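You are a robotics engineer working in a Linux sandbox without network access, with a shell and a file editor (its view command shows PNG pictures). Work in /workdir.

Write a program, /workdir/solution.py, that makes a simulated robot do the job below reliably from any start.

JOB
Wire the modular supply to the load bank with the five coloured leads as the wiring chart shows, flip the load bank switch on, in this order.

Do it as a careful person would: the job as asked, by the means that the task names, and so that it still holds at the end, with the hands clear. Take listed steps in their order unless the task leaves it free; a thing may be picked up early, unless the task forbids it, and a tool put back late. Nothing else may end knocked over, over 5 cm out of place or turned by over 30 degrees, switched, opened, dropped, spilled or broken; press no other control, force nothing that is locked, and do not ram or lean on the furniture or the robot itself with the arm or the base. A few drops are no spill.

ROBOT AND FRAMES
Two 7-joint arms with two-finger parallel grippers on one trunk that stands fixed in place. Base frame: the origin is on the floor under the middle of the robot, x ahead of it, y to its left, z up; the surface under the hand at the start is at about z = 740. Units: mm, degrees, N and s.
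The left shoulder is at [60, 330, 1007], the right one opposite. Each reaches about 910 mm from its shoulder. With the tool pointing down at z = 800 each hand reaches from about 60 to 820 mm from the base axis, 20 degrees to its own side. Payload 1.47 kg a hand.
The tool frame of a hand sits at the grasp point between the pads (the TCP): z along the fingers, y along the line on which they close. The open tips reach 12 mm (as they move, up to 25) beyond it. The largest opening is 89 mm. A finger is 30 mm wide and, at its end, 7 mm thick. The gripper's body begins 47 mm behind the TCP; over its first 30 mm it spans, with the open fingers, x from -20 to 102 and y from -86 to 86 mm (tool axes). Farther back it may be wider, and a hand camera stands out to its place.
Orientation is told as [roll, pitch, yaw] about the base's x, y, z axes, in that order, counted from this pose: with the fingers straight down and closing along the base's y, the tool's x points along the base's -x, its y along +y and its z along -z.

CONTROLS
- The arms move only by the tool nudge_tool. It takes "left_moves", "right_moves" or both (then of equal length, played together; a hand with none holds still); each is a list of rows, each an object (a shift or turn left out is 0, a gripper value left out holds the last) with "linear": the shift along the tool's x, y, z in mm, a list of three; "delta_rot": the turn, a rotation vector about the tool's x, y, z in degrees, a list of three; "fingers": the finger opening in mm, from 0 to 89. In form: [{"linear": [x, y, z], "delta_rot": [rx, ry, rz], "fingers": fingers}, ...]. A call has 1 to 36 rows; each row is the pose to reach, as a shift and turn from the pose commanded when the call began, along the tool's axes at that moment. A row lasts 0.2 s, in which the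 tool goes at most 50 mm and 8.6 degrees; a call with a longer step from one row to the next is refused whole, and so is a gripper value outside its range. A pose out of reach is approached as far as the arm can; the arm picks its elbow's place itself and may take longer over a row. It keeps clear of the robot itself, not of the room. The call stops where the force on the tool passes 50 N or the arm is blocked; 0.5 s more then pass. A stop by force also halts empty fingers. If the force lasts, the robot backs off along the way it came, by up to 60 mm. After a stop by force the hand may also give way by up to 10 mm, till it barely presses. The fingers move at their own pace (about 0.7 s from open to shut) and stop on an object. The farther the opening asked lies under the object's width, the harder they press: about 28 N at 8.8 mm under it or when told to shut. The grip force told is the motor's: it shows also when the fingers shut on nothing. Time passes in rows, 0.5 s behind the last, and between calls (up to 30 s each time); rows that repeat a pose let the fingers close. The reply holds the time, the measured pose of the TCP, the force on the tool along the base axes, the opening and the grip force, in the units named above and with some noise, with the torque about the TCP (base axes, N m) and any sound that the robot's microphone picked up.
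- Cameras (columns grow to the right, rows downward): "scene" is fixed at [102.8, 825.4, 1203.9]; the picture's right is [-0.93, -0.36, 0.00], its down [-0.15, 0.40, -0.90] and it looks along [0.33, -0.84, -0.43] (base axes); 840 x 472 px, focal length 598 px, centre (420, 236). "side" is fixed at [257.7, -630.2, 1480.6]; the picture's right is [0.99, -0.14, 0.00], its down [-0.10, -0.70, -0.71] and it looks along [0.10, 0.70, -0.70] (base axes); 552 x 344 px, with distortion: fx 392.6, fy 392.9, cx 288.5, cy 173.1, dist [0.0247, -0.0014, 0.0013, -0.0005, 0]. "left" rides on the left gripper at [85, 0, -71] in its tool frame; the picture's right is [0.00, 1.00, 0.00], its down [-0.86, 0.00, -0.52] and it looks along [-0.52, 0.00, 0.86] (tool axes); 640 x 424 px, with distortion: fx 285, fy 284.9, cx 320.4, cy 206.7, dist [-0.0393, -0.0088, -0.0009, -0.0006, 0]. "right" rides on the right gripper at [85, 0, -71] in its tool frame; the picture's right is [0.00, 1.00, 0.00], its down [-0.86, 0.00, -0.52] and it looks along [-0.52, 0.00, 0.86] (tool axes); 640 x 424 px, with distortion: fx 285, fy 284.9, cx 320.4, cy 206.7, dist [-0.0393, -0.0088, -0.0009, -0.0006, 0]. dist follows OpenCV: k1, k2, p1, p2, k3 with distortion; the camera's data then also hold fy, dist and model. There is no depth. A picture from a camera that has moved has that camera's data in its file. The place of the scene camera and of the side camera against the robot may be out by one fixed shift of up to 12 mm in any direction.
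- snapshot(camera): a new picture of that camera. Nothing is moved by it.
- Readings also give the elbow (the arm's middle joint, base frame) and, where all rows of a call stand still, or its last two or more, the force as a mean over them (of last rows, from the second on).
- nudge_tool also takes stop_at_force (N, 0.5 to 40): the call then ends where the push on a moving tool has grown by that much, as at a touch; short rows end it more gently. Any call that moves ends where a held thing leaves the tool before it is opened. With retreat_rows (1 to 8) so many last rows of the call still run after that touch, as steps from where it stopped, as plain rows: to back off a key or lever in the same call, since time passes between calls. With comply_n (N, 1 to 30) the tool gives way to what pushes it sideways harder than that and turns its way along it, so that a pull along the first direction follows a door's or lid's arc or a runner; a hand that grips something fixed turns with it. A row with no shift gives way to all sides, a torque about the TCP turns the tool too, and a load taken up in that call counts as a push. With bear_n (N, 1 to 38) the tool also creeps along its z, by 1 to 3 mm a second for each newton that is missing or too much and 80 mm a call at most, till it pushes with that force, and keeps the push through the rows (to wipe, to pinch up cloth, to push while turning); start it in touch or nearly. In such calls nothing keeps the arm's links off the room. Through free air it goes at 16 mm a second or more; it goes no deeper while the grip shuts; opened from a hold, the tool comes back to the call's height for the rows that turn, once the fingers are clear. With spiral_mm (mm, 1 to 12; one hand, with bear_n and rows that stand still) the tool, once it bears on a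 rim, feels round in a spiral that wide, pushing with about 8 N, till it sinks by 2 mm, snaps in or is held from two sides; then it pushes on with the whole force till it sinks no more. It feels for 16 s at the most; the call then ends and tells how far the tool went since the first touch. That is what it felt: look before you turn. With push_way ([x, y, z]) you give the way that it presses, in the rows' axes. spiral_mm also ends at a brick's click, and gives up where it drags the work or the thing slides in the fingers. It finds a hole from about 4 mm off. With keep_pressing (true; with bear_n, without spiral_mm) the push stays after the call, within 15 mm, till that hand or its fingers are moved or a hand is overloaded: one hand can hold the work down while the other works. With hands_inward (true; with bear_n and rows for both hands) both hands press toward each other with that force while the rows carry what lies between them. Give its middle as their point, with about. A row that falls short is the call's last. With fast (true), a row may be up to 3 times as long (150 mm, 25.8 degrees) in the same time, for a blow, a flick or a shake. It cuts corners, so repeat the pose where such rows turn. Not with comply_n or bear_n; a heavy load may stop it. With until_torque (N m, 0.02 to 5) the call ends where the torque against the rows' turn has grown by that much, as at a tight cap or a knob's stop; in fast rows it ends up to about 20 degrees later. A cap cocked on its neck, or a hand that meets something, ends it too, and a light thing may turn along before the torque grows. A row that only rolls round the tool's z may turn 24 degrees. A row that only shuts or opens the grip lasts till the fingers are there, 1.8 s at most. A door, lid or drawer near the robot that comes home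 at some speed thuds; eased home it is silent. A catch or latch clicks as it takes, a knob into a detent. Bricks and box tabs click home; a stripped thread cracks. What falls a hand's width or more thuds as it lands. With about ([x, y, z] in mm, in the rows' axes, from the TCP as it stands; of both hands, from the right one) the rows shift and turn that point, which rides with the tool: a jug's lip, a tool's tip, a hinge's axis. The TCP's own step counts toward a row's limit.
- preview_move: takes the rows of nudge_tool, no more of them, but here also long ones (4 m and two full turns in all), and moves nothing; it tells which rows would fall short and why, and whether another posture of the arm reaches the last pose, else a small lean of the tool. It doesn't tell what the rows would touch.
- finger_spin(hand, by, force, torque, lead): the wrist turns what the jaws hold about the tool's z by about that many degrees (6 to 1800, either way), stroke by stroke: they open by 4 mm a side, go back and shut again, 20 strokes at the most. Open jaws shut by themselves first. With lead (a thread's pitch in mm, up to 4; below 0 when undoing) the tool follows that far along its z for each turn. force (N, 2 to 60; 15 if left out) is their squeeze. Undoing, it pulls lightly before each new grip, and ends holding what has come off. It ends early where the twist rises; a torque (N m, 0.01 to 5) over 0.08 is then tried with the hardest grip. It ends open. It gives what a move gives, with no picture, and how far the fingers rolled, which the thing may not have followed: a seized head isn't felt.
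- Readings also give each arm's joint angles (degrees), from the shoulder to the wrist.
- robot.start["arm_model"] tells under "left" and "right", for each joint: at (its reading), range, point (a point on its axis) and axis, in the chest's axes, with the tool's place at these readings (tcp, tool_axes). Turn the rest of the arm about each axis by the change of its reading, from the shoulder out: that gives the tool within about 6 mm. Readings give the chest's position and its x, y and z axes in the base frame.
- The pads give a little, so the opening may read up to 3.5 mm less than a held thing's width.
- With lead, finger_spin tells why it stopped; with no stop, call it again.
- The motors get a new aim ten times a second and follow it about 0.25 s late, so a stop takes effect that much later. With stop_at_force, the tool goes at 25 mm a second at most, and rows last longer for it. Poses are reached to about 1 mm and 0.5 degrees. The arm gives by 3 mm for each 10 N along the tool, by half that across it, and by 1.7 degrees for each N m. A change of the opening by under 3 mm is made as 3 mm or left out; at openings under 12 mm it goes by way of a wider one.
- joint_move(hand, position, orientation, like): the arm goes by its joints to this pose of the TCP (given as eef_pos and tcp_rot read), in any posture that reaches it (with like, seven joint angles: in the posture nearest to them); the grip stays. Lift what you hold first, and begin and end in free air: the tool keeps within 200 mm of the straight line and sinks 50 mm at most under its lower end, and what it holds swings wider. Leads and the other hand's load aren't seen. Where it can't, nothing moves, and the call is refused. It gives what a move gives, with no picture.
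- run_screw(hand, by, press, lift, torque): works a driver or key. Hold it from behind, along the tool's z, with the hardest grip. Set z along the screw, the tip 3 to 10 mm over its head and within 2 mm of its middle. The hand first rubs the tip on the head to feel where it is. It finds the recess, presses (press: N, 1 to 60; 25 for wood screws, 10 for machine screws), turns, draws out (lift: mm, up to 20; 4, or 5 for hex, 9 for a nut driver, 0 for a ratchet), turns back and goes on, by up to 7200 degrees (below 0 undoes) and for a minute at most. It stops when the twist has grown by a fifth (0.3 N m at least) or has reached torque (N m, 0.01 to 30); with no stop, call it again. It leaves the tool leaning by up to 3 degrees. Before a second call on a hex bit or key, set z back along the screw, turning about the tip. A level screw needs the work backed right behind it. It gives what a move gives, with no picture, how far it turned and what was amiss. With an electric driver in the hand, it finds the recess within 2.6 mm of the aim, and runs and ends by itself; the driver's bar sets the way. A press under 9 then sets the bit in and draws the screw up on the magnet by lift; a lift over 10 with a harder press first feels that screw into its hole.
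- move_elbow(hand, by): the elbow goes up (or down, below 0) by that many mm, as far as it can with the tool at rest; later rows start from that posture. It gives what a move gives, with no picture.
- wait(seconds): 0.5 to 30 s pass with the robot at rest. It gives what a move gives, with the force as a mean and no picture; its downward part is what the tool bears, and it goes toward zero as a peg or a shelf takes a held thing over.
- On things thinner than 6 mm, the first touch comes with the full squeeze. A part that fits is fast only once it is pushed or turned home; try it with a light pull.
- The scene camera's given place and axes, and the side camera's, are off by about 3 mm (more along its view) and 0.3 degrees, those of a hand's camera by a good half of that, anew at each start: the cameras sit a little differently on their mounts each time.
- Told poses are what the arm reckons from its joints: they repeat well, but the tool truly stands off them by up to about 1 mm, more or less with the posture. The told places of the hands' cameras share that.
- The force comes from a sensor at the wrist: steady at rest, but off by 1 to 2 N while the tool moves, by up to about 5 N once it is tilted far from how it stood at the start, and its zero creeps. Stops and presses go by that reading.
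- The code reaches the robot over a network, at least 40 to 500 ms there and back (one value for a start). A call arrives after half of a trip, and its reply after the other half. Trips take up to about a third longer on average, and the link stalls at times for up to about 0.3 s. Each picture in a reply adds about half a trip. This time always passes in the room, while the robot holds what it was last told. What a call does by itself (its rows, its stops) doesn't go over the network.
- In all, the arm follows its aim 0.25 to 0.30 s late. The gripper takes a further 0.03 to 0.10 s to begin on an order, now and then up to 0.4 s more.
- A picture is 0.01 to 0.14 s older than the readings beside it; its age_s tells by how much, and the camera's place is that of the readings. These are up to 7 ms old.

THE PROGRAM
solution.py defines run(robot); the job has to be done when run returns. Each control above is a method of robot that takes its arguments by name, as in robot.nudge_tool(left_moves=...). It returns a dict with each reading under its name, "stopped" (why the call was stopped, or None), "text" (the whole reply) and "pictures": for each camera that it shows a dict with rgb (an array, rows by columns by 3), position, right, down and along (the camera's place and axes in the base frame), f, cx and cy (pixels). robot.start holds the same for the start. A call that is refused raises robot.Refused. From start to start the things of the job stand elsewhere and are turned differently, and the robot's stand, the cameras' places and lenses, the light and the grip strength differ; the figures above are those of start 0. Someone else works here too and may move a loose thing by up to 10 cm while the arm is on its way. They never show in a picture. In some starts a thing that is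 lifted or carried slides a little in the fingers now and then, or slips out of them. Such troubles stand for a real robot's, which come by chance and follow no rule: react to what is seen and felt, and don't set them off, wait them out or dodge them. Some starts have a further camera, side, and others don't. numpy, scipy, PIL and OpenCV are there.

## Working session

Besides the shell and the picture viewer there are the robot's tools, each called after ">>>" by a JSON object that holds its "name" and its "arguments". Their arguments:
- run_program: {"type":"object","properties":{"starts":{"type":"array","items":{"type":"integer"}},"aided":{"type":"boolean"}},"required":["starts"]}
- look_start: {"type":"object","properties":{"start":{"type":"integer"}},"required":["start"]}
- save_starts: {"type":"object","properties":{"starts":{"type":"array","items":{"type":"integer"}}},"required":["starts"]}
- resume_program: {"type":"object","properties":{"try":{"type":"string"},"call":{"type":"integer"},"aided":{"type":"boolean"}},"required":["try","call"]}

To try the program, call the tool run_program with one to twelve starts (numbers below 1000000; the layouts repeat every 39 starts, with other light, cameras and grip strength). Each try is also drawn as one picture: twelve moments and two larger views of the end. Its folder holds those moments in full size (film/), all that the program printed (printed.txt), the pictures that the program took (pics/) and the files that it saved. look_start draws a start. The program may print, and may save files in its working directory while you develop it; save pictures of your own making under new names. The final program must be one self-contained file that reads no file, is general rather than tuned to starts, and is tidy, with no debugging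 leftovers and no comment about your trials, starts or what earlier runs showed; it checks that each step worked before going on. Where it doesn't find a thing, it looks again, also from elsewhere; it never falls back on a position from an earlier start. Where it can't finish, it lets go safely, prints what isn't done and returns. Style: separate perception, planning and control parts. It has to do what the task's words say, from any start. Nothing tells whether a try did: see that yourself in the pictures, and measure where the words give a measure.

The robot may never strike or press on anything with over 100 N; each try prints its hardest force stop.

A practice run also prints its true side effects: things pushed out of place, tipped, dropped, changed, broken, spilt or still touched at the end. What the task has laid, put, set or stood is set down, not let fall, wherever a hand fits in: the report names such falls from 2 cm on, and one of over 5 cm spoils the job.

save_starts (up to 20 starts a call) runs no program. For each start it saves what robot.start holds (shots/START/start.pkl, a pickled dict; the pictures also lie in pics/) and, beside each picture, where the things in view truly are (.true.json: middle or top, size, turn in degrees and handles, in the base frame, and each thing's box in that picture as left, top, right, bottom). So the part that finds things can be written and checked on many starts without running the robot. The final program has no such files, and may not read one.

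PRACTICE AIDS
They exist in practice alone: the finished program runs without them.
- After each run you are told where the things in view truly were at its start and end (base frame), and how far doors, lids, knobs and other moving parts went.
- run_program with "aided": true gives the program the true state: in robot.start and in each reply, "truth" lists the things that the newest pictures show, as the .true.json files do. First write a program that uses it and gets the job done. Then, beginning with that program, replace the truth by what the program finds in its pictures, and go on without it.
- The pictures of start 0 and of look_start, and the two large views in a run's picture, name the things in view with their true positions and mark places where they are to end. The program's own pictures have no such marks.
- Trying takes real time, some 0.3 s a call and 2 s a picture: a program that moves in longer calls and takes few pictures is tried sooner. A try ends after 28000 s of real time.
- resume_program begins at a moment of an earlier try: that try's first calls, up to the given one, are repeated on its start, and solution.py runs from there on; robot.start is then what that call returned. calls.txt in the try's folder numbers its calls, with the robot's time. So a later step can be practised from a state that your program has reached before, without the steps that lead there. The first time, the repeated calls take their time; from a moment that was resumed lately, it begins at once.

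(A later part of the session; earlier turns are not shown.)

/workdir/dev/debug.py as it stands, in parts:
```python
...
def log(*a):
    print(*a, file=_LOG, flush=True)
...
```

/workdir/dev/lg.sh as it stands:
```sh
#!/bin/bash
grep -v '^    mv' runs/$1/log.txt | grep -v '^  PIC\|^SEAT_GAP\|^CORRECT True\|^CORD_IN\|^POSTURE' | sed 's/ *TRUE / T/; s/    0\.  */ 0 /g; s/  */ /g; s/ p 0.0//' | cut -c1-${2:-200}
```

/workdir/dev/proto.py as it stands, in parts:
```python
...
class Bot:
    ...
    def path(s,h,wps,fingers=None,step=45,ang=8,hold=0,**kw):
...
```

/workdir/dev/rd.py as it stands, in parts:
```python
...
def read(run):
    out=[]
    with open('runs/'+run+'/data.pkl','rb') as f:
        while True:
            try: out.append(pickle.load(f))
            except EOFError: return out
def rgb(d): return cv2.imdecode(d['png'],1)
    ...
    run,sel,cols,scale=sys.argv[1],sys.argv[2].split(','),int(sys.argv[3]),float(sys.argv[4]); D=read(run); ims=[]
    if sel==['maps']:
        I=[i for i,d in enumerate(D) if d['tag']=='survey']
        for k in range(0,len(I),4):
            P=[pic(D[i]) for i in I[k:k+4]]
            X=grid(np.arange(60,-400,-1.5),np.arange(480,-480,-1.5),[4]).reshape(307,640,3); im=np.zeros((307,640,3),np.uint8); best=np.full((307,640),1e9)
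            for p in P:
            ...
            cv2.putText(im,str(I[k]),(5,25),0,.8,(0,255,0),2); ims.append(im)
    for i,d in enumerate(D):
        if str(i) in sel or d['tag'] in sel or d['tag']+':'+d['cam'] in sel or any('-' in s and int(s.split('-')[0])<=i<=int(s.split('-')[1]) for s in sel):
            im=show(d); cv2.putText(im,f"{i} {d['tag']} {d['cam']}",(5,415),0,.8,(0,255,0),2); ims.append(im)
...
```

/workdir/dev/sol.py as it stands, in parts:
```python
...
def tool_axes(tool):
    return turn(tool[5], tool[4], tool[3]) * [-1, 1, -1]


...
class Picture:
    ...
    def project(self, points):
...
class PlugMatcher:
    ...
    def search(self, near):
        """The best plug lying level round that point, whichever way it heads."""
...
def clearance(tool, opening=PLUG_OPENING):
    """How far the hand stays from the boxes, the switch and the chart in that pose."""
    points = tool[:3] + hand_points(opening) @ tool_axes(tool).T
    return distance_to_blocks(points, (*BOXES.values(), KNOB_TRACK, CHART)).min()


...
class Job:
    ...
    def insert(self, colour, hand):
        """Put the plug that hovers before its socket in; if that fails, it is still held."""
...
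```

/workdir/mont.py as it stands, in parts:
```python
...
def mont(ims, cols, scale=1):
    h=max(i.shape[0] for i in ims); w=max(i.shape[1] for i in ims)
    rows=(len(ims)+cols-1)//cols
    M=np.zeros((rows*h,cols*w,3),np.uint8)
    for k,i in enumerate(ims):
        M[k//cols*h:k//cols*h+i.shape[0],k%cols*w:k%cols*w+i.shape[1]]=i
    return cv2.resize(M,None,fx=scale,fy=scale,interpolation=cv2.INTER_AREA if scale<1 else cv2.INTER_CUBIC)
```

```bash
cd /workdir; tail -qn1 runs/011_*/log.txt; dev/lg.sh 011_start13 170 | grep -v '^PUSH\|^PLUG_IN_HAND\|^PLUG_IN_VIEW\|^CAMERA\|^SOCKET' | head -150; python3 dev/rd.py 011_start13 maps 3 0.75
```

```text
END 514.0 real 753.9626197814941 cpu 16.872690546 origin [487.7  39.7 740. ] 0.0
END 926.8 real 1485.4940757751465 cpu 37.689650103 origin [487.5  39.8 740. ] 0.0
END 936.8 real 1237.3707475662231 cpu 39.405473972 origin [587.7  40.  740. ] 0.0
END 641.1 real 942.9767534732819 cpu 28.472523479 origin [537.6 -10.2 740. ] 0.0
END 469.8 real 600.6267776489258 cpu 13.407994054 origin [588.3  40.2 740. ] 0.0
END 452.4 real 769.3081583976746 cpu 15.887846935 origin [538.   40.4 740. ] 0.0
FIND_BOXES [488. 41. 0.] 
READ_CHART {'red': {'left': 0, 'right': 2}, 'yellow': {'left': 1, 'right': 0}, 'blue': {'left': 2, 'right': 4}, 'white': {'left': 3, 'right': 1}, 'orange': {'left': 4, 'r
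NEXT_COLOUR white {('yellow', 'red'), ('red', 'blue'), ('yellow', 'orange'), ('yellow', 'blue'), ('blue', 'white')} r:[-76. 106.] r:[-215. -337.] o:[-246. 310.] o:[-227. 
CHOOSE_GRASPS [<white cord left [-36.3 8.4 25. 0 0. 80.3] cost 2.16 along 136.0>, <white ready right [-143.4 -275.2 32. 0 0. -108.5] cost 0.00 along 7.0>] 
TOW_SHIFT [-148.2 -83.4] 
TAKE 4.40 <white cord left [-36.5 8.5 25. 0 0. 83.2] cost 2.16 along 136.0>
NEXT_COLOUR white {('yellow', 'red'), ('white', 'red'), ('red', 'blue'), ('yellow', 'orange'), ('yellow', 'blue'), ('white', 'yellow')} r:[-77. 107.] r:[-215. -336.] o:[-
CHOOSE_GRASPS [<white ready left [-92.7 54.4 32. 0 0. 18. ] cost 0.56 along 7.0>, <white ready right [-144.5 -327. 32. 0 0. -108.5] cost 0.00 along 7.0>] 
TAKE 18.00 <white ready left [-93.5 53.7 37.2 0. 0 19. ] cost 0.56 along 7.0>
RESTING_PLACE <plug [-161.1 54.7 7. ] h 19.0 s 0.00> 
NEXT_COLOUR white {('yellow', 'red'), ('white', 'red'), ('red', 'blue'), ('yellow', 'orange'), ('yellow', 'blue'), ('white', 'yellow')} r:[-77. 107.] r:[-215. -336.] o:[-
CHOOSE_GRASPS [<white ready left [-158.5 109.2 32. 0 0. 67. ] cost 0.00 along 7.0>, <white ready right [-144.3 -326.8 32. 0 0. -108. ] cost 0.00 along 7.0>] 
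TAKE 16.80 <white ready left [-158.4 109. 32. 0 0. 66.5] cost 0.00 along 7.0>
TAKE 16.80 <white ready right [-144.5 -326.8 32. 0 0. -108. ] cost 0.00 along 7.0>
INSERT True white left
INSERT True white right
NEXT_COLOUR yellow {('red', 'blue'), ('yellow', 'orange'), ('yellow', 'red'), ('yellow', 'blue')} r:[-77. 107.] r:[-215. -336.] o:[-246. 310.] o:[-227. -157.] y:[-57. 282
CHOOSE_GRASPS [<yellow ready left [-57.1 275. 32. 0 0. 94. ] cost 0.00 along 7.0>, <yellow ready right [-246.1 -88.9 32. 0 0. -150.5] cost 0.13 along 7.0>] 
TAKE 16.80 <yellow ready left [-57.1 275. 32.1 0. 0 94.4] cost 0.00 along 7.0>
TAKE 17.20 <yellow ready right [-245.9 -88.7 32. 0 0. -150.9] cost 0.13 along 7.0>
INSERT True yellow left
INSERT True yellow right
NEXT_COLOUR red {('red', 'blue')} r:[-79. 107.] r:[-215. -336.] o:[-246. 310.] o:[-227. -156.] b:[-145. 221.] b:[ -22. -187.]
CHOOSE_GRASPS [<red cord right [-155.7 -70.9 25. 0 0. -104.4] cost 2.33 along 176.0>, <red ready right [-212.6 -327.1 32. 0 0. -106. ] cost 0.00 along 7.0>] 
TOW_SHIFT [ 39.4 -69.6] 
TAKE 4.40 <red cord right [-156.1 -70.8 25. 0 0. -105.4] cost 2.33 along 176.0>
NEXT_COLOUR red {('red', 'blue')} r:[-114. 50.] r:[-235. -375.] o:[-246. 310.] o:[-227. -157.] b:[-145. 221.] b:[ -22. -195.]
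CHOOSE_GRASPS [<red ready left [-115.4 43.1 32. 0 0. 78.5] cost 0.15 along 7.0>, <red ready right [-229.9 -367.3 32. 0 0. -131.5] cost 0.00 along 7.0>] 
TAKE 16.80 <red ready left [-115.6 43.1 32. 0 0. 78.2] cost 0.15 along 7.0>
TAKE 17.20 <red ready right [-230. -367.3 32. 0 0. -131.5] cost 0.00 along 7.0>
INSERT True red left
INSERT True red right
NEXT_COLOUR blue set() o:[-246. 310.] o:[-227. -157.] b:[-148. 240.] b:[ -35. -181.]
CHOOSE_GRASPS [<blue ready left [-151. 233.2 32. 0 0. 66. ] cost 0.00 along 7.0>, <blue cord left [-183.9 111.1 25. 0 0. 103.2] cost 2.87 along 312.0>] 
TOW_SHIFT [22.6 76.7] 
TAKE 4.40 <blue cord left [-183.3 111.2 25. 0 0. 103.8] cost 2.87 along 312.0>
NEXT_COLOUR blue set() o:[-246. 310.] o:[-227. -157.] b:[-157. 322.] b:[ -62. -121.]
CHOOSE_GRASPS [<blue ready left [-158.1 315.4 32. 0 0. 86. ] cost 0.00 along 7.0>, <blue body right [ -71.5 -104.4 32. 0 0. -59. ] cost 2.05 along 18>] 
TAKE None <blue body right [ -70.1 -106.8 35. 0 6. -59.9] cost 2.05 along 18>
NEXT_COLOUR blue set() o:[-246. 310.] o:[-227. -157.] b:[-157. 322.] b:[ -62. -121.]
CHOOSE_GRASPS [<blue ready left [-157.8 315. 32. 0 0. 87. ] cost 0.00 along 7.0>, <blue cord left [-154.8 161.5 25. 0 0. 94.9] cost 2.76 along 288.0>] 
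TOW_SHIFT [50. 0.7] 
TAKE 4.10 <blue cord left [-155.2 161.5 25. 0 0. 92.9] cost 2.76 along 288.0>
NEXT_COLOUR blue set() o:[-246. 310.] o:[-227. -157.] b:[-139. 324.] b:[ -64. -119.]
CHOOSE_GRASPS [<blue ready left [-139.9 317.2 32. 0 0. 87.5] cost 0.00 along 7.0>, <blue cord left [-145. 171.3 25. 0 0. 94.8] cost 2.22 along 152.0>] 
TOW_SHIFT [ 71.5 120.4] 
TAKE 4.10 <blue cord left [-145.3 171.2 25. 0 0. 94.5] cost 2.22 along 152.0>
NEXT_COLOUR blue set() o:[-246. 310.] o:[-227. -157.] b:[-114. 432.] b:[-128. -24.]
CHOOSE_GRASPS [<blue ready left [-113.6 423.4 32. 0 0. 104. ] cost 0.00 along 7.0>, <blue ready right [-130.8 -21.4 32. 0 0. -71. ] cost 0.44 along 7.0>] 
TAKE 13.90 <blue ready left [-113.5 423.7 33.1 0 0. 104.2] cost 0.00 along 7.0>
RESTING_PLACE <plug [-116. 400.5 7. ] h 104.2 s 0.00> 
NEXT_COLOUR orange set() o:[-246. 310.] o:[-227. -157.] b:[-116. 407.] b:[-132. -39.]
CHOOSE_GRASPS [<orange ready left [-245.8 303.2 32. 0 0. 92. ] cost 0.00 along 7.0>, <orange ready right [-227.2 -148.3 32. 0 0. -87.5] cost 0.00 along 7.0>] 
TAKE 17.20 <orange ready left [-245.8 303.2 32. 0 0. 91.9] cost 0.00 along 7.0>
TAKE 17.20 <orange ready right [-227.5 -148.3 32. 0 0. -87.1] cost 0.00 along 7.0>
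INSERT True orange left
INSERT True orange right
NEXT_COLOUR blue set() b:[-116. 408.] b:[-132. -39.]
CHOOSE_GRASPS [<blue ready left [-113.8 399.4 32. 0 0. 114.5] cost 0.00 along 7.0>, <blue ready right [-135. -33.2 32. 0 0. -70. ] cost 0.65 along 7.0>] 
TAKE 13.90 <blue ready left [-113.2 398.2 32.4 0 -5.2 115.8] cost 0.00 along 7.0>
RESTING_PLACE <plug [-116.8 406.6 7. ] h 115.8 s 0.00> 
NEXT_COLOUR blue set() b:[-116. 409.] b:[-132. -39.]
CHOOSE_GRASPS [<blue ready left [-114.1 401.4 32. 0 0. 112. ] cost 0.00 along 7.0>, <blue ready right [-134.8 -33. 32. 0 0. -70. ] cost 0.63 along 7.0>] 
TAKE 13.90 <blue ready left [-114.1 401.6 33.2 0 0. 112.4] cost 0.00 along 7.0>
RESTING_PLACE <plug [-116.8 408.1 7. ] h 112.4 s 0.00> 
NEXT_COLOUR blue set() b:[-116. 410.] b:[-132. -39.]
CHOOSE_GRASPS [<blue ready left [-114.1 401.9 32. 0 0. 112. ] cost 0.00 along 7.0>, <blue ready right [-134.9 -33.1 32. 0 0. -70.5] cost 0.98 along 7.0>] 
TAKE 13.90 <blue ready left [-114.1 402. 33.1 0 0. 112. ] cost 0.00 along 7.0>
RESTING_PLACE <plug [-116.4 408.2 7. ] h 112.0 s 0.00> 
NEXT_COLOUR blue set() b:[-116. 410.] b:[-132. -39.]
CHOOSE_GRASPS [<blue ready left [-114.6 402.5 32. 0 0. 112.5] cost 0.00 along 7.0>, <blue ready right [-134.8 -33.5 32. 0 0. -71.5] cost 0.97 along 7.0>] 
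TAKE 13.90 <blue ready left [-113.7 400.7 33.4 0 -3.8 112.5] cost 0.00 along 7.0>
RESTING_PLACE <plug [-116.5 409.3 7. ] h 112.5 s 0.00> 
NEXT_COLOUR blue set() b:[-117. 411.] b:[-132. -39.]
CHOOSE_GRASPS [<blue ready left [-114.5 403.5 32. 0 0. 110. ] cost 0.00 along 7.0>, <blue ready right [-134.5 -33.6 32. 0 0. -71. ] cost 1.05 along 7.0>] 
TAKE 13.90 <blue ready left [-114.6 403.5 33.4 0 0. 110. ] cost 0.00 along 7.0>
RESTING_PLACE <plug [-117.5 410.5 7. ] h 470.0 s 0.00> 
NEXT_COLOUR blue set() b:[-116. 412.] b:[-132. -39.]
CHOOSE_GRASPS [<blue ready left [-114.4 403.8 32. 0 0. 109.5] cost 0.00 along 7.0>, <blue ready right [-134.7 -33.6 32. 0 0. -70.5] cost 0.99 along 7.0>] 
TAKE 13.90 <blue ready left [-114.3 403.9 33.2 0 0. 109.5] cost 0.00 along 7.0>
RESTING_PLACE <plug [-116.6 410.5 7. ] h 109.5 s 0.00> 
NEXT_COLOUR blue set() b:[-115. 412.] b:[-130. -38.]
CHOOSE_GRASPS [<blue ready left [-114.7 404.2 32. 0 0. 110. ] cost 0.00 along 7.0>, <blue ready right [-132.4 -32.9 32. 0 0. -68.5] cost 1.35 along 7.0>] 
TAKE 13.90 <blue ready left [-114.8 404.5 33.2 0 0. 110.8] cost 0.00 along 7.0>
RESTING_PLACE <plug [-117.5 411.6 7. ] h 110.8 s 0.00> 
NEXT_COLOUR blue set() b:[-117. 412.] b:[-132. -39.]
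CHOOSE_GRASPS [<blue ready left [-114.9 404.9 32. 0 0. 110. ] cost 0.00 along 7.0>, <blue ready right [-135. -33.4 32. 0 0. -71. ] cost 0.69 along 7.0>] 
TAKE 13.90 <blue ready left [-114.3 402.5 32.4 0 -6. 110.4] cost 0.00 along 7.0>
RESTING_PLACE <plug [-117.7 410.8 7. ] h 470.4 s 0.00> 
NEXT_COLOUR blue set() b:[-117. 413.] b:[-130. -38.]
CHOOSE_GRASPS [<blue ready left [-115. 405.8 32. 0 0. 107.5] cost 0.00 along 7.0>, <blue ready right [-135.2 -33.6 32. 0 0. -71. ] cost 1.31 along 7.0>] 
TAKE 13.90 <blue ready left [-114.8 405.9 33.5 0 0. 108.5] cost 0.00 along 7.0>
RESTING_PLACE <plug [-117.2 412. 7. ] h 468.5 s 0.00> 
NEXT_COLOUR blue set() b:[-117. 413.] b:[-130. -38.]
CHOOSE_GRASPS [<blue ready left [-114.8 406.1 32. 0 0. 106. ] cost 0.00 along 7.0>, <blue ready right [-134.8 -33.8 32. 0 0. -71. ] cost 1.33 along 7.0>] 
TAKE 13.90 <blue ready left [-114.6 405.8 32.9 0 0. 107.2] cost 0.00 along 7.0>
RESTING_PLACE <plug [-115.9 412.5 7. ] h 467.2 s 0.00> 
NEXT_COLOUR blue set() b:[-115. 415.] b:[-132. -39.]
CHOOSE_GRASPS [<blue ready left [-113.6 406.8 32. 0 0. 106.5] cost 0.00 along 7.0>, <blue ready right [-134.8 -33.3 32. 0 0. -71. ] cost 1.31 along 7.0>] 
TAKE 13.90 <blue ready left [-113.6 406.5 33. 0 0. 106.5] cost 0.00 along 7.0>
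RESTING_PLACE <plug [-115.4 412.8 7. ] h 106.5 s 0.00> 
NEXT_COLOUR blue set() b:[-116. 415.] b:[-132. -40.]
CHOOSE_GRASPS [<blue ready left [-114. 406.9 32. 0 0. 105.5] cost 0.00 along 7.0>, <blue ready right [-134.7 -34. 32. 0 0. -70.5] cost 0.98 along 7.0>] 
TAKE 13.90 <blue ready left [-114. 406.9 33.6 0 0. 105.5] cost 0.00 along 7.0>
RESTING_PLACE <plug [-115.9 413.6 7. ] h 105.5 s 0.00> 
NEXT_COLOUR blue set() b:[-116. 415.] b:[-132. -39.]
CHOOSE_GRASPS [<blue ready left [-114.1 407.4 32. 0 0. 106. ] cost 0.00 along 7.0>, <blue ready right [-134.7 -33.4 32. 0 0. -71. ] cost 1.31 along 7.0>] 
TAKE 13.90 <blue ready left [-114.2 407.5 33.1 0 0. 106. ] cost 0.00 along 7.0>
RESTING_PLACE <plug [-115.8 413.9 7. ] h 106.0 s 0.00> 
NEXT_COLOUR blue set() b:[-115. 416.] b:[-132. -39.]
CHOOSE_GRASPS [<blue ready left [-113.9 408.4 32. 0 0. 106.5] cost 0.00 along 7.0>, <blue ready right [-134.5 -33.7 32. 0 0. -71. ] cost 1.03 along 7.0>] 
TAKE 13.90 <blue ready left [-113.4 406.5 32.6 0 -4.5 106. ] cost 0.00 along 7.0>
RESTING_PLACE <plug [-115.4 385.5 7. ] h 106.0 s 0.00> 
NEXT_COLOUR blue set() b:[-117. 406.] b:[-132. -40.]
CHOOSE_GRASPS [<blue ready left [-114.5 398.6 32. 0 0. 114.5] cost 0.00 along 7.0>, <blue ready right [-134.8 -34.1 32. 0 0. -71. ] cost 1.30 along 7.0>] 
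TAKE 13.90 <blue ready left [-113.6 397.8 32.3 0 -4.5 113.8] cost 0.00 along 7.0>
RESTING_PLACE <plug [-116.9 406.5 7. ] h 113.8 s 0.00> 
NEXT_COLOUR blue set() b:[-116. 408.] b:[-132. -40.]
CHOOSE_GRASPS [<blue ready left [-114.1 400.6 32. 0 0. 112. ] cost 0.00 along 7.0>, <blue ready right [-134.5 -33.8 32. 0 0. -71. ] cost 0.73 along 7.0>] 
TAKE 13.90 <blue ready left [-113.6 399.9 35.1 0 0. 112.2] cost 0.00 along 7.0>
RESTING_PLACE <plug [-116.1 406.6 7. ] h 472.2 s 0.00> 
END 926.8 real 1485.4940757751465 cpu 37.689650103 origin [487.5 39.8 740. ] 0.0
```

View /workdir/v/a.png

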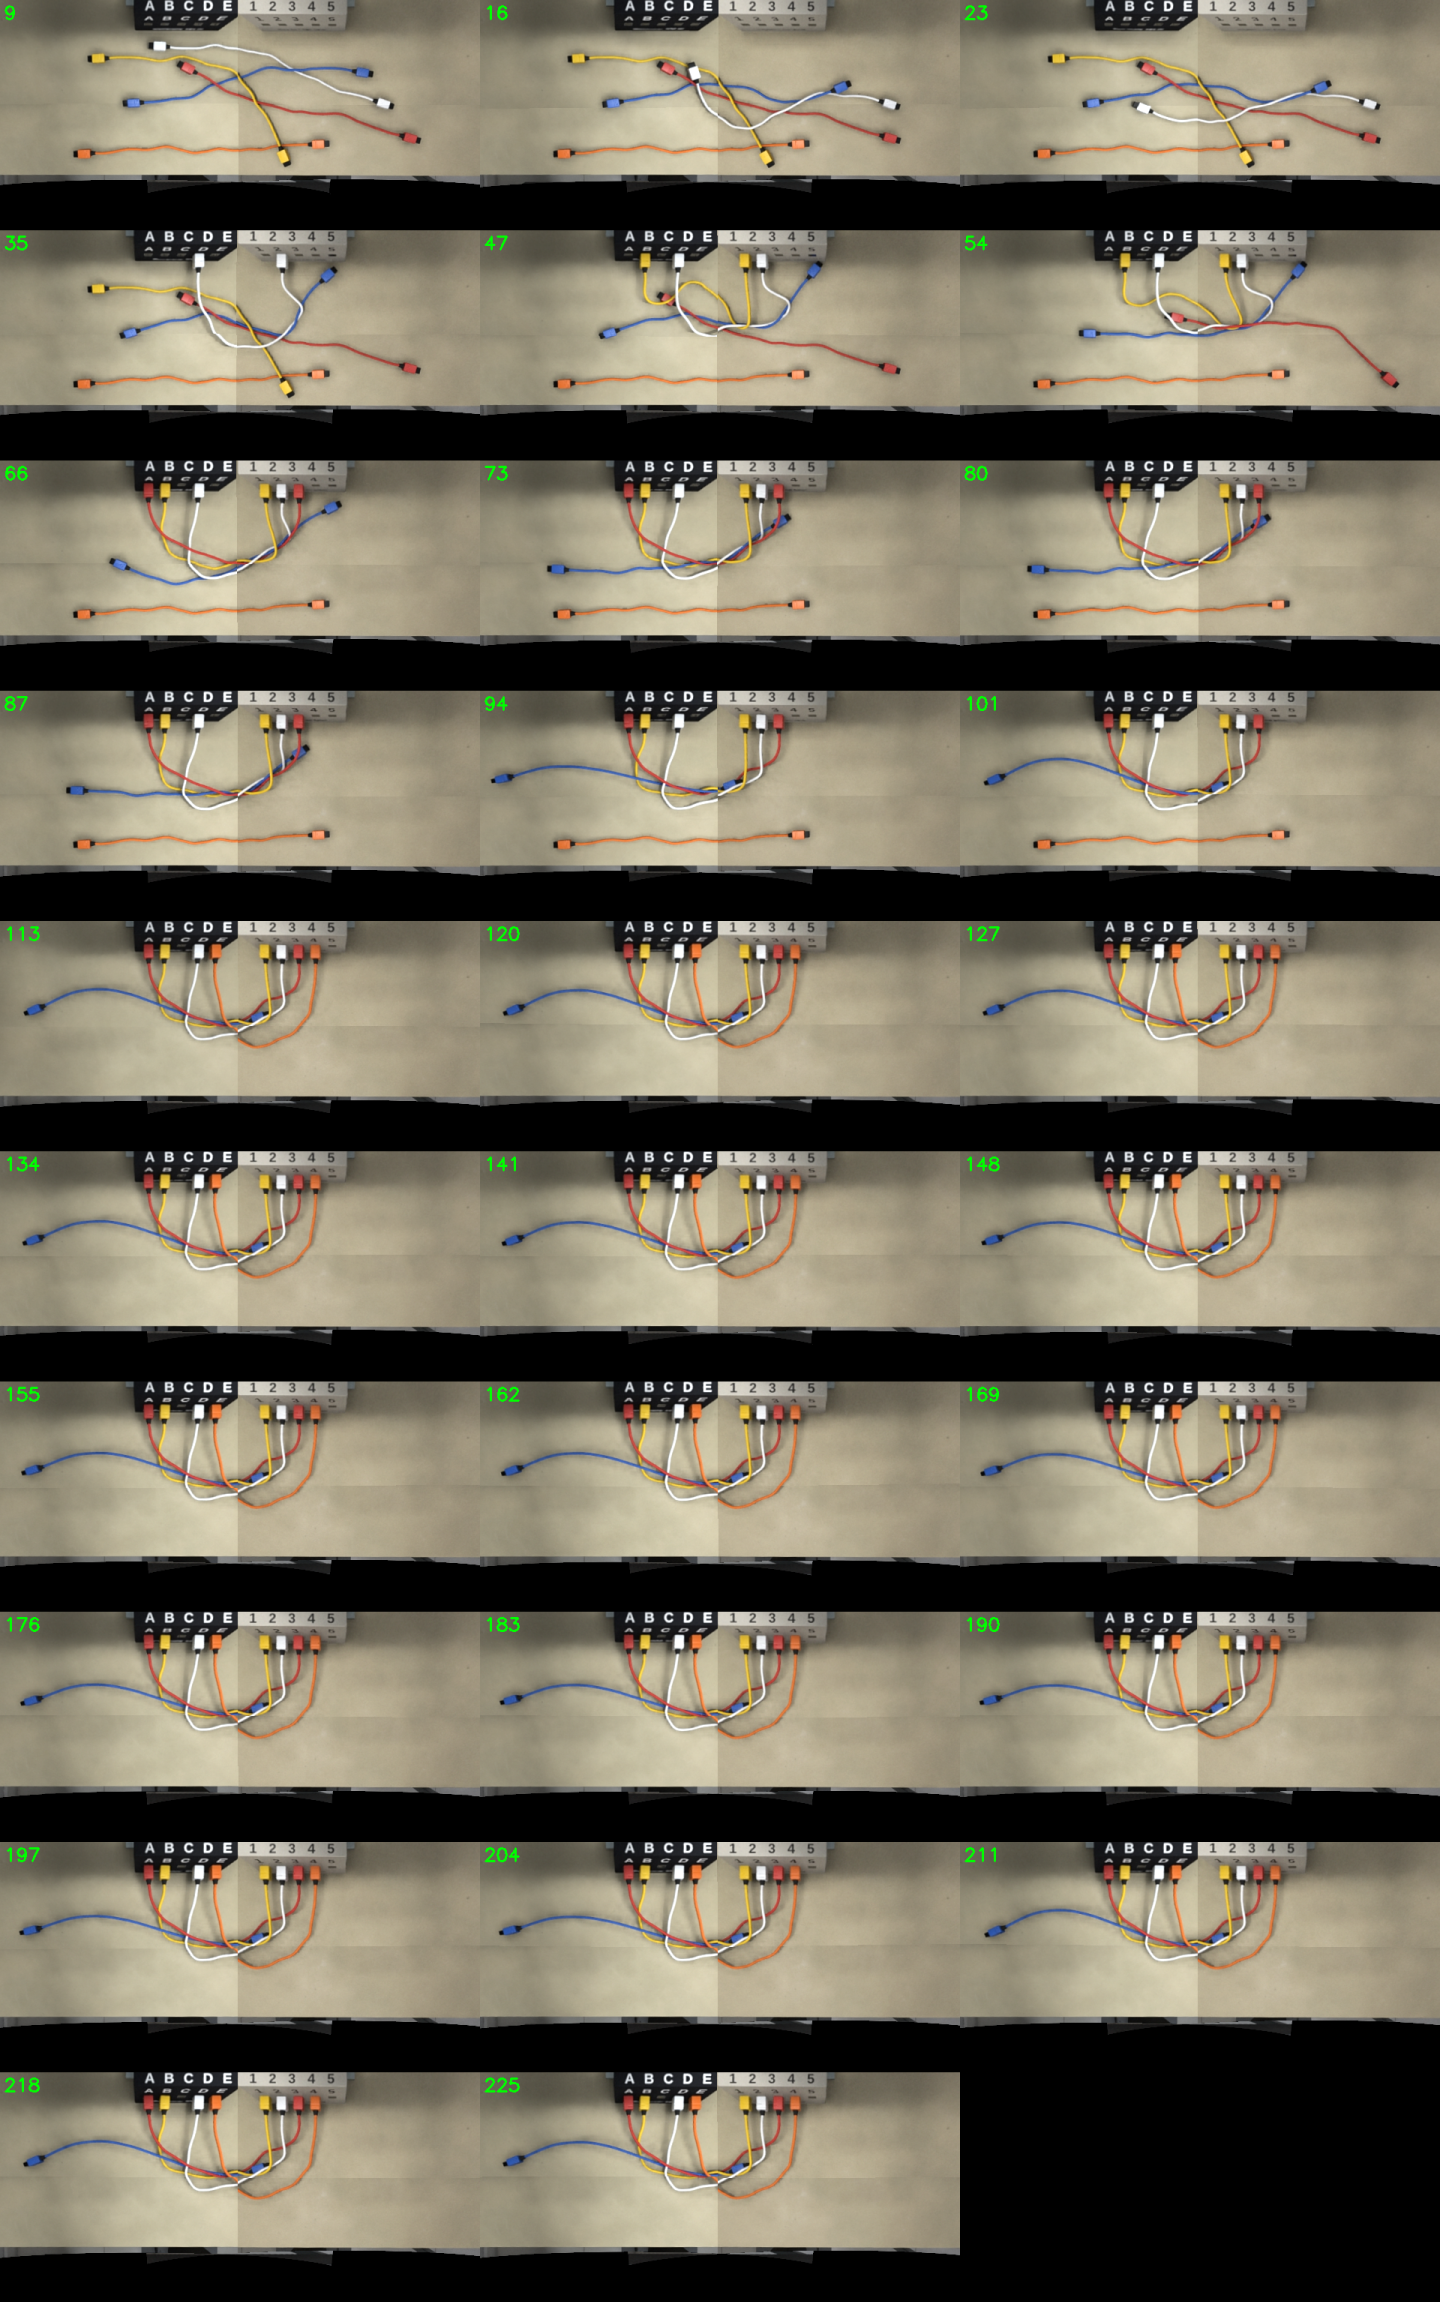

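```bash
cd /workdir && cat > dev/lg.sh <<'EOF'
#!/bin/bash
# condensed log: one line per round
grep '^NEXT_COL\|^CHOOSE\|^TAKE\|^INSERT\|^TOW\|^REST\|^END\|Error\|^RIGHT\|^PRESS\|^  PIC [0-9]* survey left' runs/$1/log.txt | python3 -c "
import sys,re
out='';pic=None
for l in sys.stdin:
    l=re.sub(r' +',' ',l.strip()).replace('[ ','[').replace(' ]',']')
    if l.startswith('PIC'):
        pic=pic or l.split()[1]; continue
    if l.startswith('NEXT'): out+='\n'+str(pic)+' '+l.split()[1]+':'; pic=None
    elif l.startswith('CHOOSE'): out+=' '+','.join(f'{k[:2]}{h[0]}({float(x):.0f},{float(y):.0f})c{float(c):.1f}'+(f'a{float(a):.0f}' if k!='ready' else '') for k,h,x,y,c,a in re.findall(r'<\w+ (\w+) (\w+) \[(\S+) (\S+) .*?cost (\S+) along (\S+?)>',l))
    elif l.startswith('TAKE'): out+=' T'+l.split()[1][:4]
    elif l.startswith('INSERT'): out+=' I'+l.split()[1][0]
    elif l.startswith('TOW'): out+=' tow'+re.sub(r'\.\d*','',l[9:])
    elif l.startswith('REST'): out+=' rest'+re.sub(r'\.\d*','',l[19:].split('p ')[0])
    else: out+=' '+l[:40]
print(out)
"
EOF
dev/lg.sh 011_start17; dev/lg.sh 011_start27; dev/lg.sh 011_start0;  dev/lg.sh 011_start2; dev/lg.sh 011_start9
python3 - <<'EOF'
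s=open('/workdir/dev/rd.py').read()
s=s.replace("if sel==['maps']:","if sel[0]=='maps':").replace("for k in range(0,len(I),4):","for k in list(range(0,len(I),4))[int(sel[1]) if len(sel)>1 else 0:int(sel[2]) if len(sel)>2 else None]:").replace("    for i,d in enumerate(D):\n        if str(i)","    for i,d in enumerate(D if sel[0]!='maps' else []):\n        if str(i)").replace("np.arange(60,-400,-1.5)","np.arange(45,-330,-1.5)").replace("307","250")
open('/workdir/dev/rd.py','w').write(s)
EOF
python3 dev/rd.py 011_start17 maps,0,15 3 0.75 v/a.png; python3 dev/rd.py 011_start27 maps,0,6 3 0.75 v/b.png
```

```text
9 yellow: rel(-4,332)c0.0,cor(-19,-3)c3.0a104 tow [-199 10] TNone
16 yellow: rel(-4,332)c0.0,col(-13,253)c3.1a360 tow [-102 95] T4.40
23 red: bol(-60,162)c1.4a7,rer(-30,-288)c0.0 T18.9 rest [-128 138 7] h 93 
30 red: bol(-62,162)c1.8a7,rer(-30,-289)c0.0 TNone
37 red: bol(-60,185)c2.0a-16,rer(-30,-289)c0.0 TNone
44 red: col(-47,-11)c2.2a160,rer(-30,-288)c0.0 tow [-139 -97] TNone
51 red: col(-48,4)c2.4a144,rer(-30,-289)c0.0 T17.2 IT
61 yellow: rel(-88,434)c0.0,rer(-21,-10)c0.0 T14.0 rest [-89 411 7] h 450 
68 yellow: rel(-90,404)c0.0,col(-94,278)c2.9a312 tow [-49 7] T3.70
75 red: bol(-56,225)c1.5a7 TNone
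81 red: bol(-45,247)c1.7a-16 TNone
87 yellow: rel(-123,410)c0.0,rer(-24,-15)c0.0 T14.0 rest [-120 386 7] h 76 
94 yellow: rel(-123,381)c0.0,bor(-23,-16)c1.3a18 T14.0 rest [-58 -30 7] h 301 
101 red: col(-134,20)c2.5a208 tow [-27 -106] T4.40
107 red: rel(-82,117)c0.2 T18.9 rest [-46 30 7] h 36 
113 blue: rel(-73,236)c0.0,rer(-135,-212)c0.0 T16.8 T17.2 IT IT
125 white: rel(-184,279)c0.0,rer(-197,-172)c0.0 T17.2 T16.8 IT IT
137 orange: rel(-242,213)c0.0,rer(-234,-239)c0.0 T16.8 T16.8 IT IT
149 yellow: rel(-124,386)c0.0,rer(-70,-48)c0.0 T14.0 rest [-122 393 7] h 80 
156 yellow: rel(-124,386)c0.0,rer(-70,-48)c0.0 T14.0 rest [-122 392 7] h 79 
163 yellow: rel(-124,386)c0.0,rer(-69,-48)c0.0 T14.0 rest [-122 391 7] h 78 
170 yellow: rel(-124,387)c0.0,rer(-69,-48)c0.0 T14.0 rest [-122 394 7] h 79 
177 yellow: rel(-124,388)c0.0,rer(-69,-48)c0.0 T14.0 rest [-123 394 7] h 80 
184 yellow: rel(-125,388)c0.0,rer(-68,-48)c0.0 T14.0 rest [-123 394 7] h 80 
191 red: rel(-54,38)c0.0 T17.2 IT END 936.8 real 1237.3707475662231 cpu 39

9 red: rel(-13,253)c0.0,bor(-53,-219)c1.6a-16 T18.8 rest [-89 -203 7] h 267 
16 red: rel(-13,246)c0.0,rer(-90,-197)c0.0 T17.2 T17.2 IT IT
28 yellow: rel(-99,294)c0.0,rer(-102,-151)c0.0 T17.2 T16.8 IT IT
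40 white: rel(-56,325)c0.0,rer(-219,-78)c0.2 T17.2 T17.2 IT IT
53 orange: rel(-225,279)c0.0,rer(-176,-168)c0.0 T16.8 T16.8 IT IT
65 blue:  END 469.8 real 600.6267776489258 cpu 13.

9 yellow: rel(-10,293)c0.0,cor(-18,-5)c3.0a144 tow [-199 20] T4.40
16 yellow: bol(-50,246)c1.4a7,rer(-126,-104)c0.5 T18.7 rest [-69 246 7] h 44 
23 yellow: rel(-75,243)c0.0,rer(-125,-104)c0.5 T17.2 T17.6 IT IT
38 blue: rel(-140,183)c0.3,rer(-84,-262)c0.0 T17.2 T16.7 IT IT
50 red: bol(-77,132)c1.5a18,rer(-156,-300)c0.0 TNone
57 red: col(-82,69)c1.9a64,rer(-157,-299)c0.0 tow [-4 -109] T4.40
64 red: rel(-78,35)c0.0,rer(-172,-391)c0.0 T17.2 T17.2 IT IT
76 white: rel(-162,264)c0.0,rer(-176,-187)c0.0 T17.2 T16.7 IT IT
88 orange: rel(-201,305)c0.0,rer(-257,-142)c0.0 T17.2 T16.7 IT IT END 514.0 real 753.9626197814941 cpu 16.

9 blue: rel(-75,329)c0.0,col(-69,278)c5.0a392 tow [90 106] TNone
16 blue: rel(-75,329)c0.0,cor(-46,19)c5.4a128 tow [-128 55] TNone
23 blue: rel(-75,329)c0.0,cor(-46,-5)c5.6a104 tow [-70 84] TNone
30 blue: rel(-76,329)c0.0,cor(-45,-22)c6.0a88 tow [-44 100] TNone
37 red: rel(-55,244)c0.3,bor(-56,-208)c1.4a7 T18.4 rest [-77 -155 7] h 272 
44 red: rel(-58,301)c0.6,rer(-79,-148)c0.0 TNone
51 red: bol(-59,290)c1.7a18,rer(-79,-148)c0.0 T16.8 rest [-26 308 7] h 82 
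58 red: rel(-28,302)c0.0,rer(-80,-147)c0.0 T16.8 T17.2 IT IT
70 blue: rel(-71,329)c0.0,col(-64,214)c2.9a328 T16.8 IT
80 blue: cor(-54,-135)c4.0a56 tow [-80 -2] TNone
86 blue: col(-115,108)c5.0a336 tow [33 37] TNone
92 blue: col(-128,100)c5.1a320 tow [25 43] T4.00
98 blue: bor(-52,-162)c1.5a18 T18.4 rest [-81 -142 7] h 290 
104 yellow: rel(-121,236)c0.0,rer(-105,-208)c0.0 T17.2 T16.8 IT IT
116 white: rel(-206,143)c0.4,rer(-110,-299)c0.0 T17.2 T17.2 IT IT
128 blue: rer(-87,-146)c0.0 T17.2 IT
137 orange: rel(-180,300)c0.0,rer(-234,-146)c0.0 T17.2 T17.2 IT IT END 641.1 real 942.9767534732819 cpu 28.

9 blue: rel(-50,263)c0.0,bor(-62,-181)c1.3a7 T17.6 rest [-85 -186 7] h 275 
16 red: rel(-90,137)c0.0,rer(1,-305)c0.0 T16.8 T16.8 IT IT
28 yellow: rel(-3,325)c0.0,rer(-114,-112)c0.8 T17.2 TNone
36 yellow: rel(-2,325)c0.0,bor(-118,-135)c2.0a-16 T17.2 rest [-205 -59 7] h 260 
43 yellow: rel(-0,328)c0.0,rer(-204,-57)c0.0 T17.2 T17.2 IT IT
55 blue: rel(-50,262)c0.0,rer(-99,-176)c0.2 T17.2 T16.8 IT IT
67 white: rel(-196,143)c0.0,rer(-94,-296)c0.0 T17.2 T17.2 IT IT
80 orange: rel(-124,261)c0.0,rer(-203,-165)c0.0 T17.2 T17.2 IT IT END 452.4 real 769.3081583976746 cpu 15.
```

View /workdir/v/a.png

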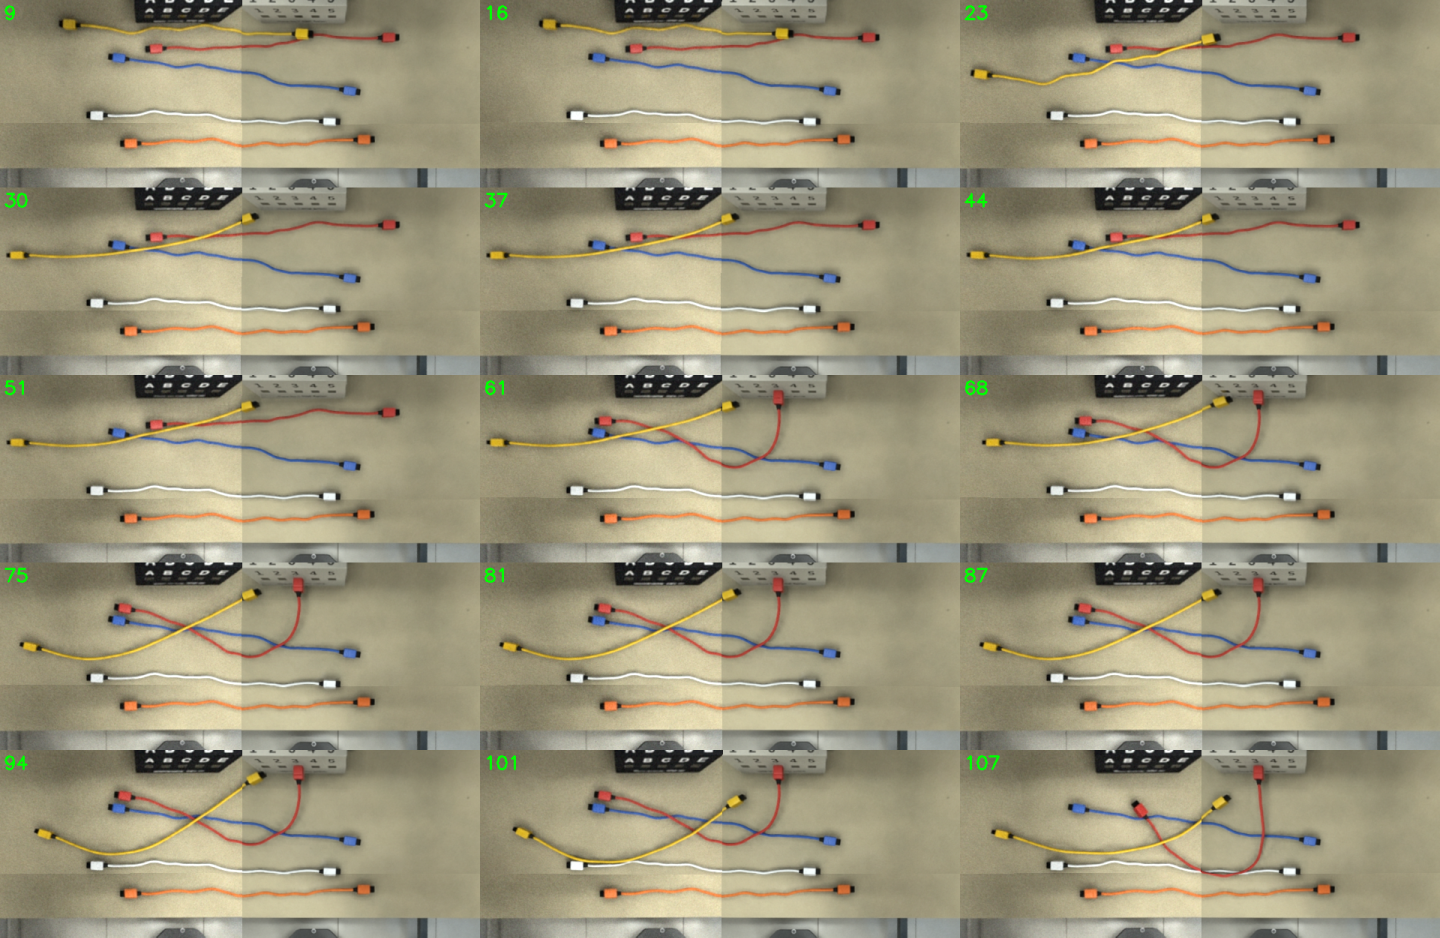

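View /workdir/v/b.png

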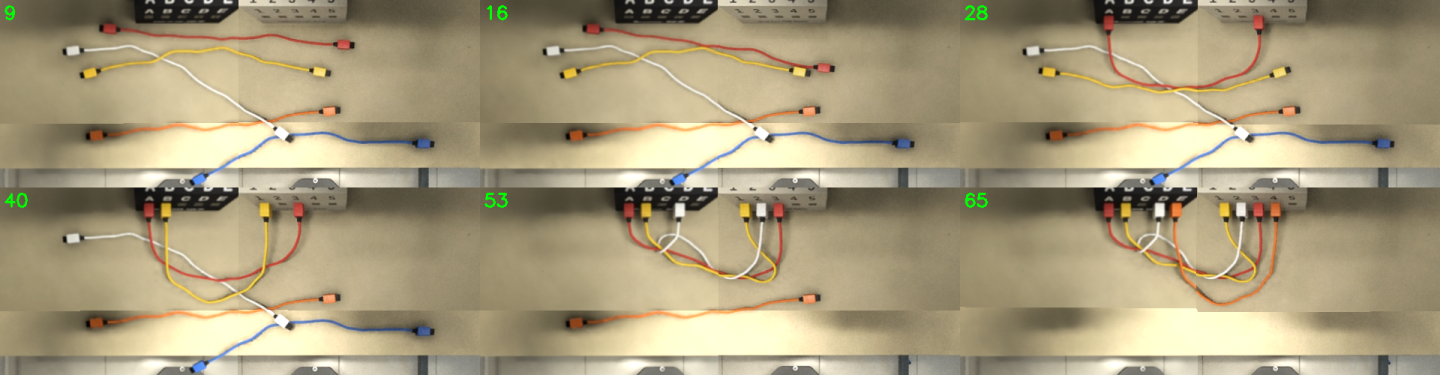

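```bash
cd /workdir && for r in 0 2 9 13 17; do echo == $r; grep -B9 '^TAKE None' runs/011_start$r/log.txt | grep 'PIC .* take\|close_on\|^CORRECT F\|^CORD_IN_VIEW None\|^TAKE None\|grip.* g 2\|take.*stopped' | sed 's/  */ /g; s/\[ /[/g; s/J7.*stopped in row/ STOP/' | cut -c1-150; done
```

```text
== 0
 PIC 56 take left
 mv 245.8 close_on left [-77.1 132.1 32. 0. 0. 93.8] err [0.2 -0.5 15.9 -0.2 0.2 -0.2] F [-0.4 0.2 2.1] w 25.5 g 0.1  STOP 1 (left hand): the force on
TAKE None <red body left [-77.1 132.1 32. 0. 0. 93.8] cost 1.50 along 18>
== 2
 PIC 15 take left
 mv 30.0 close_on left [-70.3 278.2 22.5 0. 0. 99.2] err [0.9 0.4 13.7 -0.2 0. -0.3] F [-0.3 0.1 1.2] w 17.6 g 0.0  STOP 1 (left hand): the force on t
TAKE None <blue cord left [-70.3 278.2 25. 0. 0. 99.2] cost 4.96 along 392.0>
 PIC 22 take right
 mv 53.3 close_on right [-46.1 19. 22.5 0. 0. -104.1] err [1. 0.2 6.8 0. 0.2 -0.1] F [0.8 -1.2 1.2] w 18.4 g 0.0  STOP 1 (right hand): the force on th
TAKE None <blue cord right [-46.1 19. 25. 0. 0. -104.1] cost 5.42 along 128.0>
 PIC 29 take right
 mv 76.7 close_on right [-46.7 -4.7 22.5 0. 0. -85.5] err [-0.2 -0.7 2.5 -0.1 -0.1 0.1] F [0.1 -0.7 0.8] w 18.0 g 0.1  STOP 1 (right hand): the force 
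 mv 77.5 close_on right [-46.9 -5.3 25.3 -0.1 -0.1 -85.4] err [0.1 0. -0.2 0. 0. 0. ] F [0.3 -0.7 0.1] w 18.0 g 0.0 J7 -67.9 
 mv 83.5 grip right [-46.9 -5.3 25.3 -0.1 -0.1 -85.4] err [0.1 0. -0.3 0. -0.1 0. ] F [0.3 -1.1 0. ] w 8.4 g 28.5 J7 -67.9 
TAKE None <blue cord right [-46.7 -4.7 25. 0. 0. -85.5] cost 5.61 along 104.0>
 PIC 36 take right
 mv 107.3 close_on right [-43.6 -21.1 22.5 0. 0. -71.5] err [0.5 -1.1 6.3 -0.1 -0.2 -0.1] F [0. -0.9 1.5] w 17.6 g 0.2  STOP 1 (right hand): the force
TAKE None <blue cord right [-43.6 -21.1 25. 0. 0. -71.5] cost 5.99 along 88.0>
 PIC 50 take left
 mv 157.0 close_on left [-58.1 301.4 32. 0. 0. 82.8] err [2.8 0.3 3.2 -0.3 -0.4 0.2] F [-0.1 -0.2 0.7] w 25.6 g 0.0  STOP 2 (left hand): the force on 
TAKE None <red ready left [-58.1 301.4 32. 0. 0. 82.8] cost 0.58 along 7.0>
 PIC 85 take right
 mv 309.4 close_on right [-53.9 -134.7 22.5 0. 0. -27.6] err [0.9 -1.2 40.2 0.1 -0.3 -0.3] F [0.3 -2.4 2.4] w 17.6 g 0.1  STOP 1 (right hand): the for
TAKE None <blue cord right [-53.9 -134.7 25. 0. 0. -27.6] cost 3.96 along 56.0>
 PIC 91 take left
 mv 328.6 close_on left [-116.9 109.9 22.5 0. 0. 38.7] err [-1.5 -0.1 7.1 0.4 0.2 0. ] F [0. 0.7 1.9] w 17.6 g 0.4  STOP 1 (left hand): the force on t
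TAKE None <blue cord left [-116.9 109.9 25. 0. 0. 38.7] cost 5.01 along 336.0>
== 9
 mv 119.3 grip left [-1.9 324.2 32.1 0. 0. 81.6] err [-0.7 0.4 -0.1 -0.1 -0.1 0.2] F [-0.2 -0.5 0.4] w 17.2 g 27.4 J7 -114.0 
 PIC 35 take right
 mv 124.1 close_on right [-114. -111.8 32. 0. 0. -100.2] err [0.8 -0.5 2.1 -0.1 0.1 -0.1] F [-0.1 -0.1 1.7] w 26.0 g 0.1  STOP 2 (right hand): the for
TAKE None <yellow ready right [-114. -111.8 32. 0. 0. -100.2] cost 0.79 along 7.0>
== 13
 PIC 79 take right
 mv 349.0 close_on right [-70.1 -106.8 35. 0. 6. -59.9] err [0.7 -2.7 14.5 -0.1 -0.6 0.2] F [-0.9 -1. 2. ] w 25.7 g 0.0  STOP 1 (right hand): the forc
TAKE None <blue body right [-70.1 -106.8 35. 0. 6. -59.9] cost 2.05 along 18>
== 17
 PIC 15 take right
 mv 37.3 close_on right [-20.3 -2.2 22.5 0. 0. -81.8] err [-0.2 0.3 6. -0.1 0.1 -0.1] F [0. -0.5 0.3] w 17.9 g 0.7  STOP 1 (right hand): the force on 
TAKE None <yellow cord right [-20.3 -2.2 25. 0. 0. -81.8] cost 3.00 along 104.0>
 PIC 36 take left
 mv 142.8 close_on left [-62.4 161.9 31.3 -18. 0. 94.2] err [-1.1 -0.2 2.9 -0.1 -0.2 0.1] F [-0.8 0. 1.9] w 25.5 g 0.2  STOP 2 (left hand): the force 
TAKE None <red body left [-62.4 161.9 31.3 -18. 0. 94.2] cost 1.82 along 7.0>
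 PIC 43 take left
 mv 171.6 close_on left [-60.3 185.5 31.6 -10. 0. 94. ] err [2. -1.2 3.8 0. 0. 0.2] F [-0.3 -0.5 2.3] w 26.0 g 0.0  STOP 2 (left hand): the force on t
TAKE None <red body left [-60.3 185.5 31.6 -10. 0. 94. ] cost 2.00 along -16>
 PIC 50 take left
 mv 197.6 close_on left [-47.8 -11.5 22.5 0. 0. 96.2] err [0.3 0.2 12. -0.1 0.1 -0.2] F [-0.2 0. 1. ] w 17.9 g 0.0  STOP 1 (left hand): the force on t
TAKE None <red cord left [-47.8 -11.5 25. 0. 0. 96.2] cost 2.25 along 160.0>
 PIC 80 take left
 mv 339.4 close_on left [-55.7 225.6 31.3 -18. 0. 81.2] err [-3.9 -0.4 12.1 0.3 0.1 0.1] F [0.2 -0.1 0.3] w 26.0 g 0.0  STOP 1 (left hand): the force 
TAKE None <red body left [-55.7 225.6 31.3 -18. 0. 81.2] cost 1.48 along 7.0>
 PIC 86 take left
 mv 360.8 close_on left [-45.3 246.8 32.1 0. 0. 82. ] err [0.8 0.7 7.3 -0.3 0.1 -0.2] F [0.1 0. 0.5] w 25.3 g 0.0  STOP 2 (left hand): the force on th
TAKE None <red body left [-45.3 246.8 32.1 0. 0. 82. ] cost 1.69 along -16>
```

```bash
cd /workdir && cat > dev/takes.py <<'EOF'
import sys,re; sys.path.insert(0,'dev')
from rd import *
ims=[]
for run in sys.argv[1:]:
    D=read(run); L=open(f'runs/{run}/log.txt').read().splitlines(); idx=None
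    for k,l in enumerate(L):
        m=re.match(r'  PIC (\d+) take',l)
        if m: idx=int(m[1]); err=''
        if 'close_on' in l and 'stopped' in l: err=re.search(r'err \[(.*?)\]',l)[1].split()[2]
        if l.startswith('TAKE None') and idx is not None:
            tool=np.array(list(map(float,re.search(r'\[(.*?)\]',l)[1].split()))); op=18 if ' cord ' in l else 26
            d=D[idx]; p=pic(d); im=rgb(d)[:,:,::-1].copy(); im=(255*(im/255.)**.7).astype(np.uint8); im=cv2.resize(im,None,fx=2,fy=2)
            for s in (1,-1):
                q=np.array([(-15,op/2*s,25),(15,op/2*s,25),(15,(op/2+7)*s,25),(-15,(op/2+7)*s,25)])@tool_axes(tool).T+tool[:3]
                cv2.polylines(im,[np.rint(2*p.project(q)).astype(np.int32)],True,(0,255,0),1)
            u,v=np.rint(2*p.project(tool[:3]+25*tool_axes(tool)[:,2])).astype(int)
            im=cv2.getRectSubPix(im,(360,300),(float(u),float(v)))[::-1,::-1].copy()
            cv2.putText(im,f"{run[9:]}/{idx} {l.split()[2][1:]} dz{err} cl{clearance(tool,op):.0f}",(5,290),0,.6,(0,255,0),2); ims.append(im); idx=None
cv2.imwrite('v/a.png',mont(ims,4,1))
EOF
python3 dev/takes.py 011_start0 011_start2 011_start9 011_start13 011_start17
```

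```text
(no output)
```

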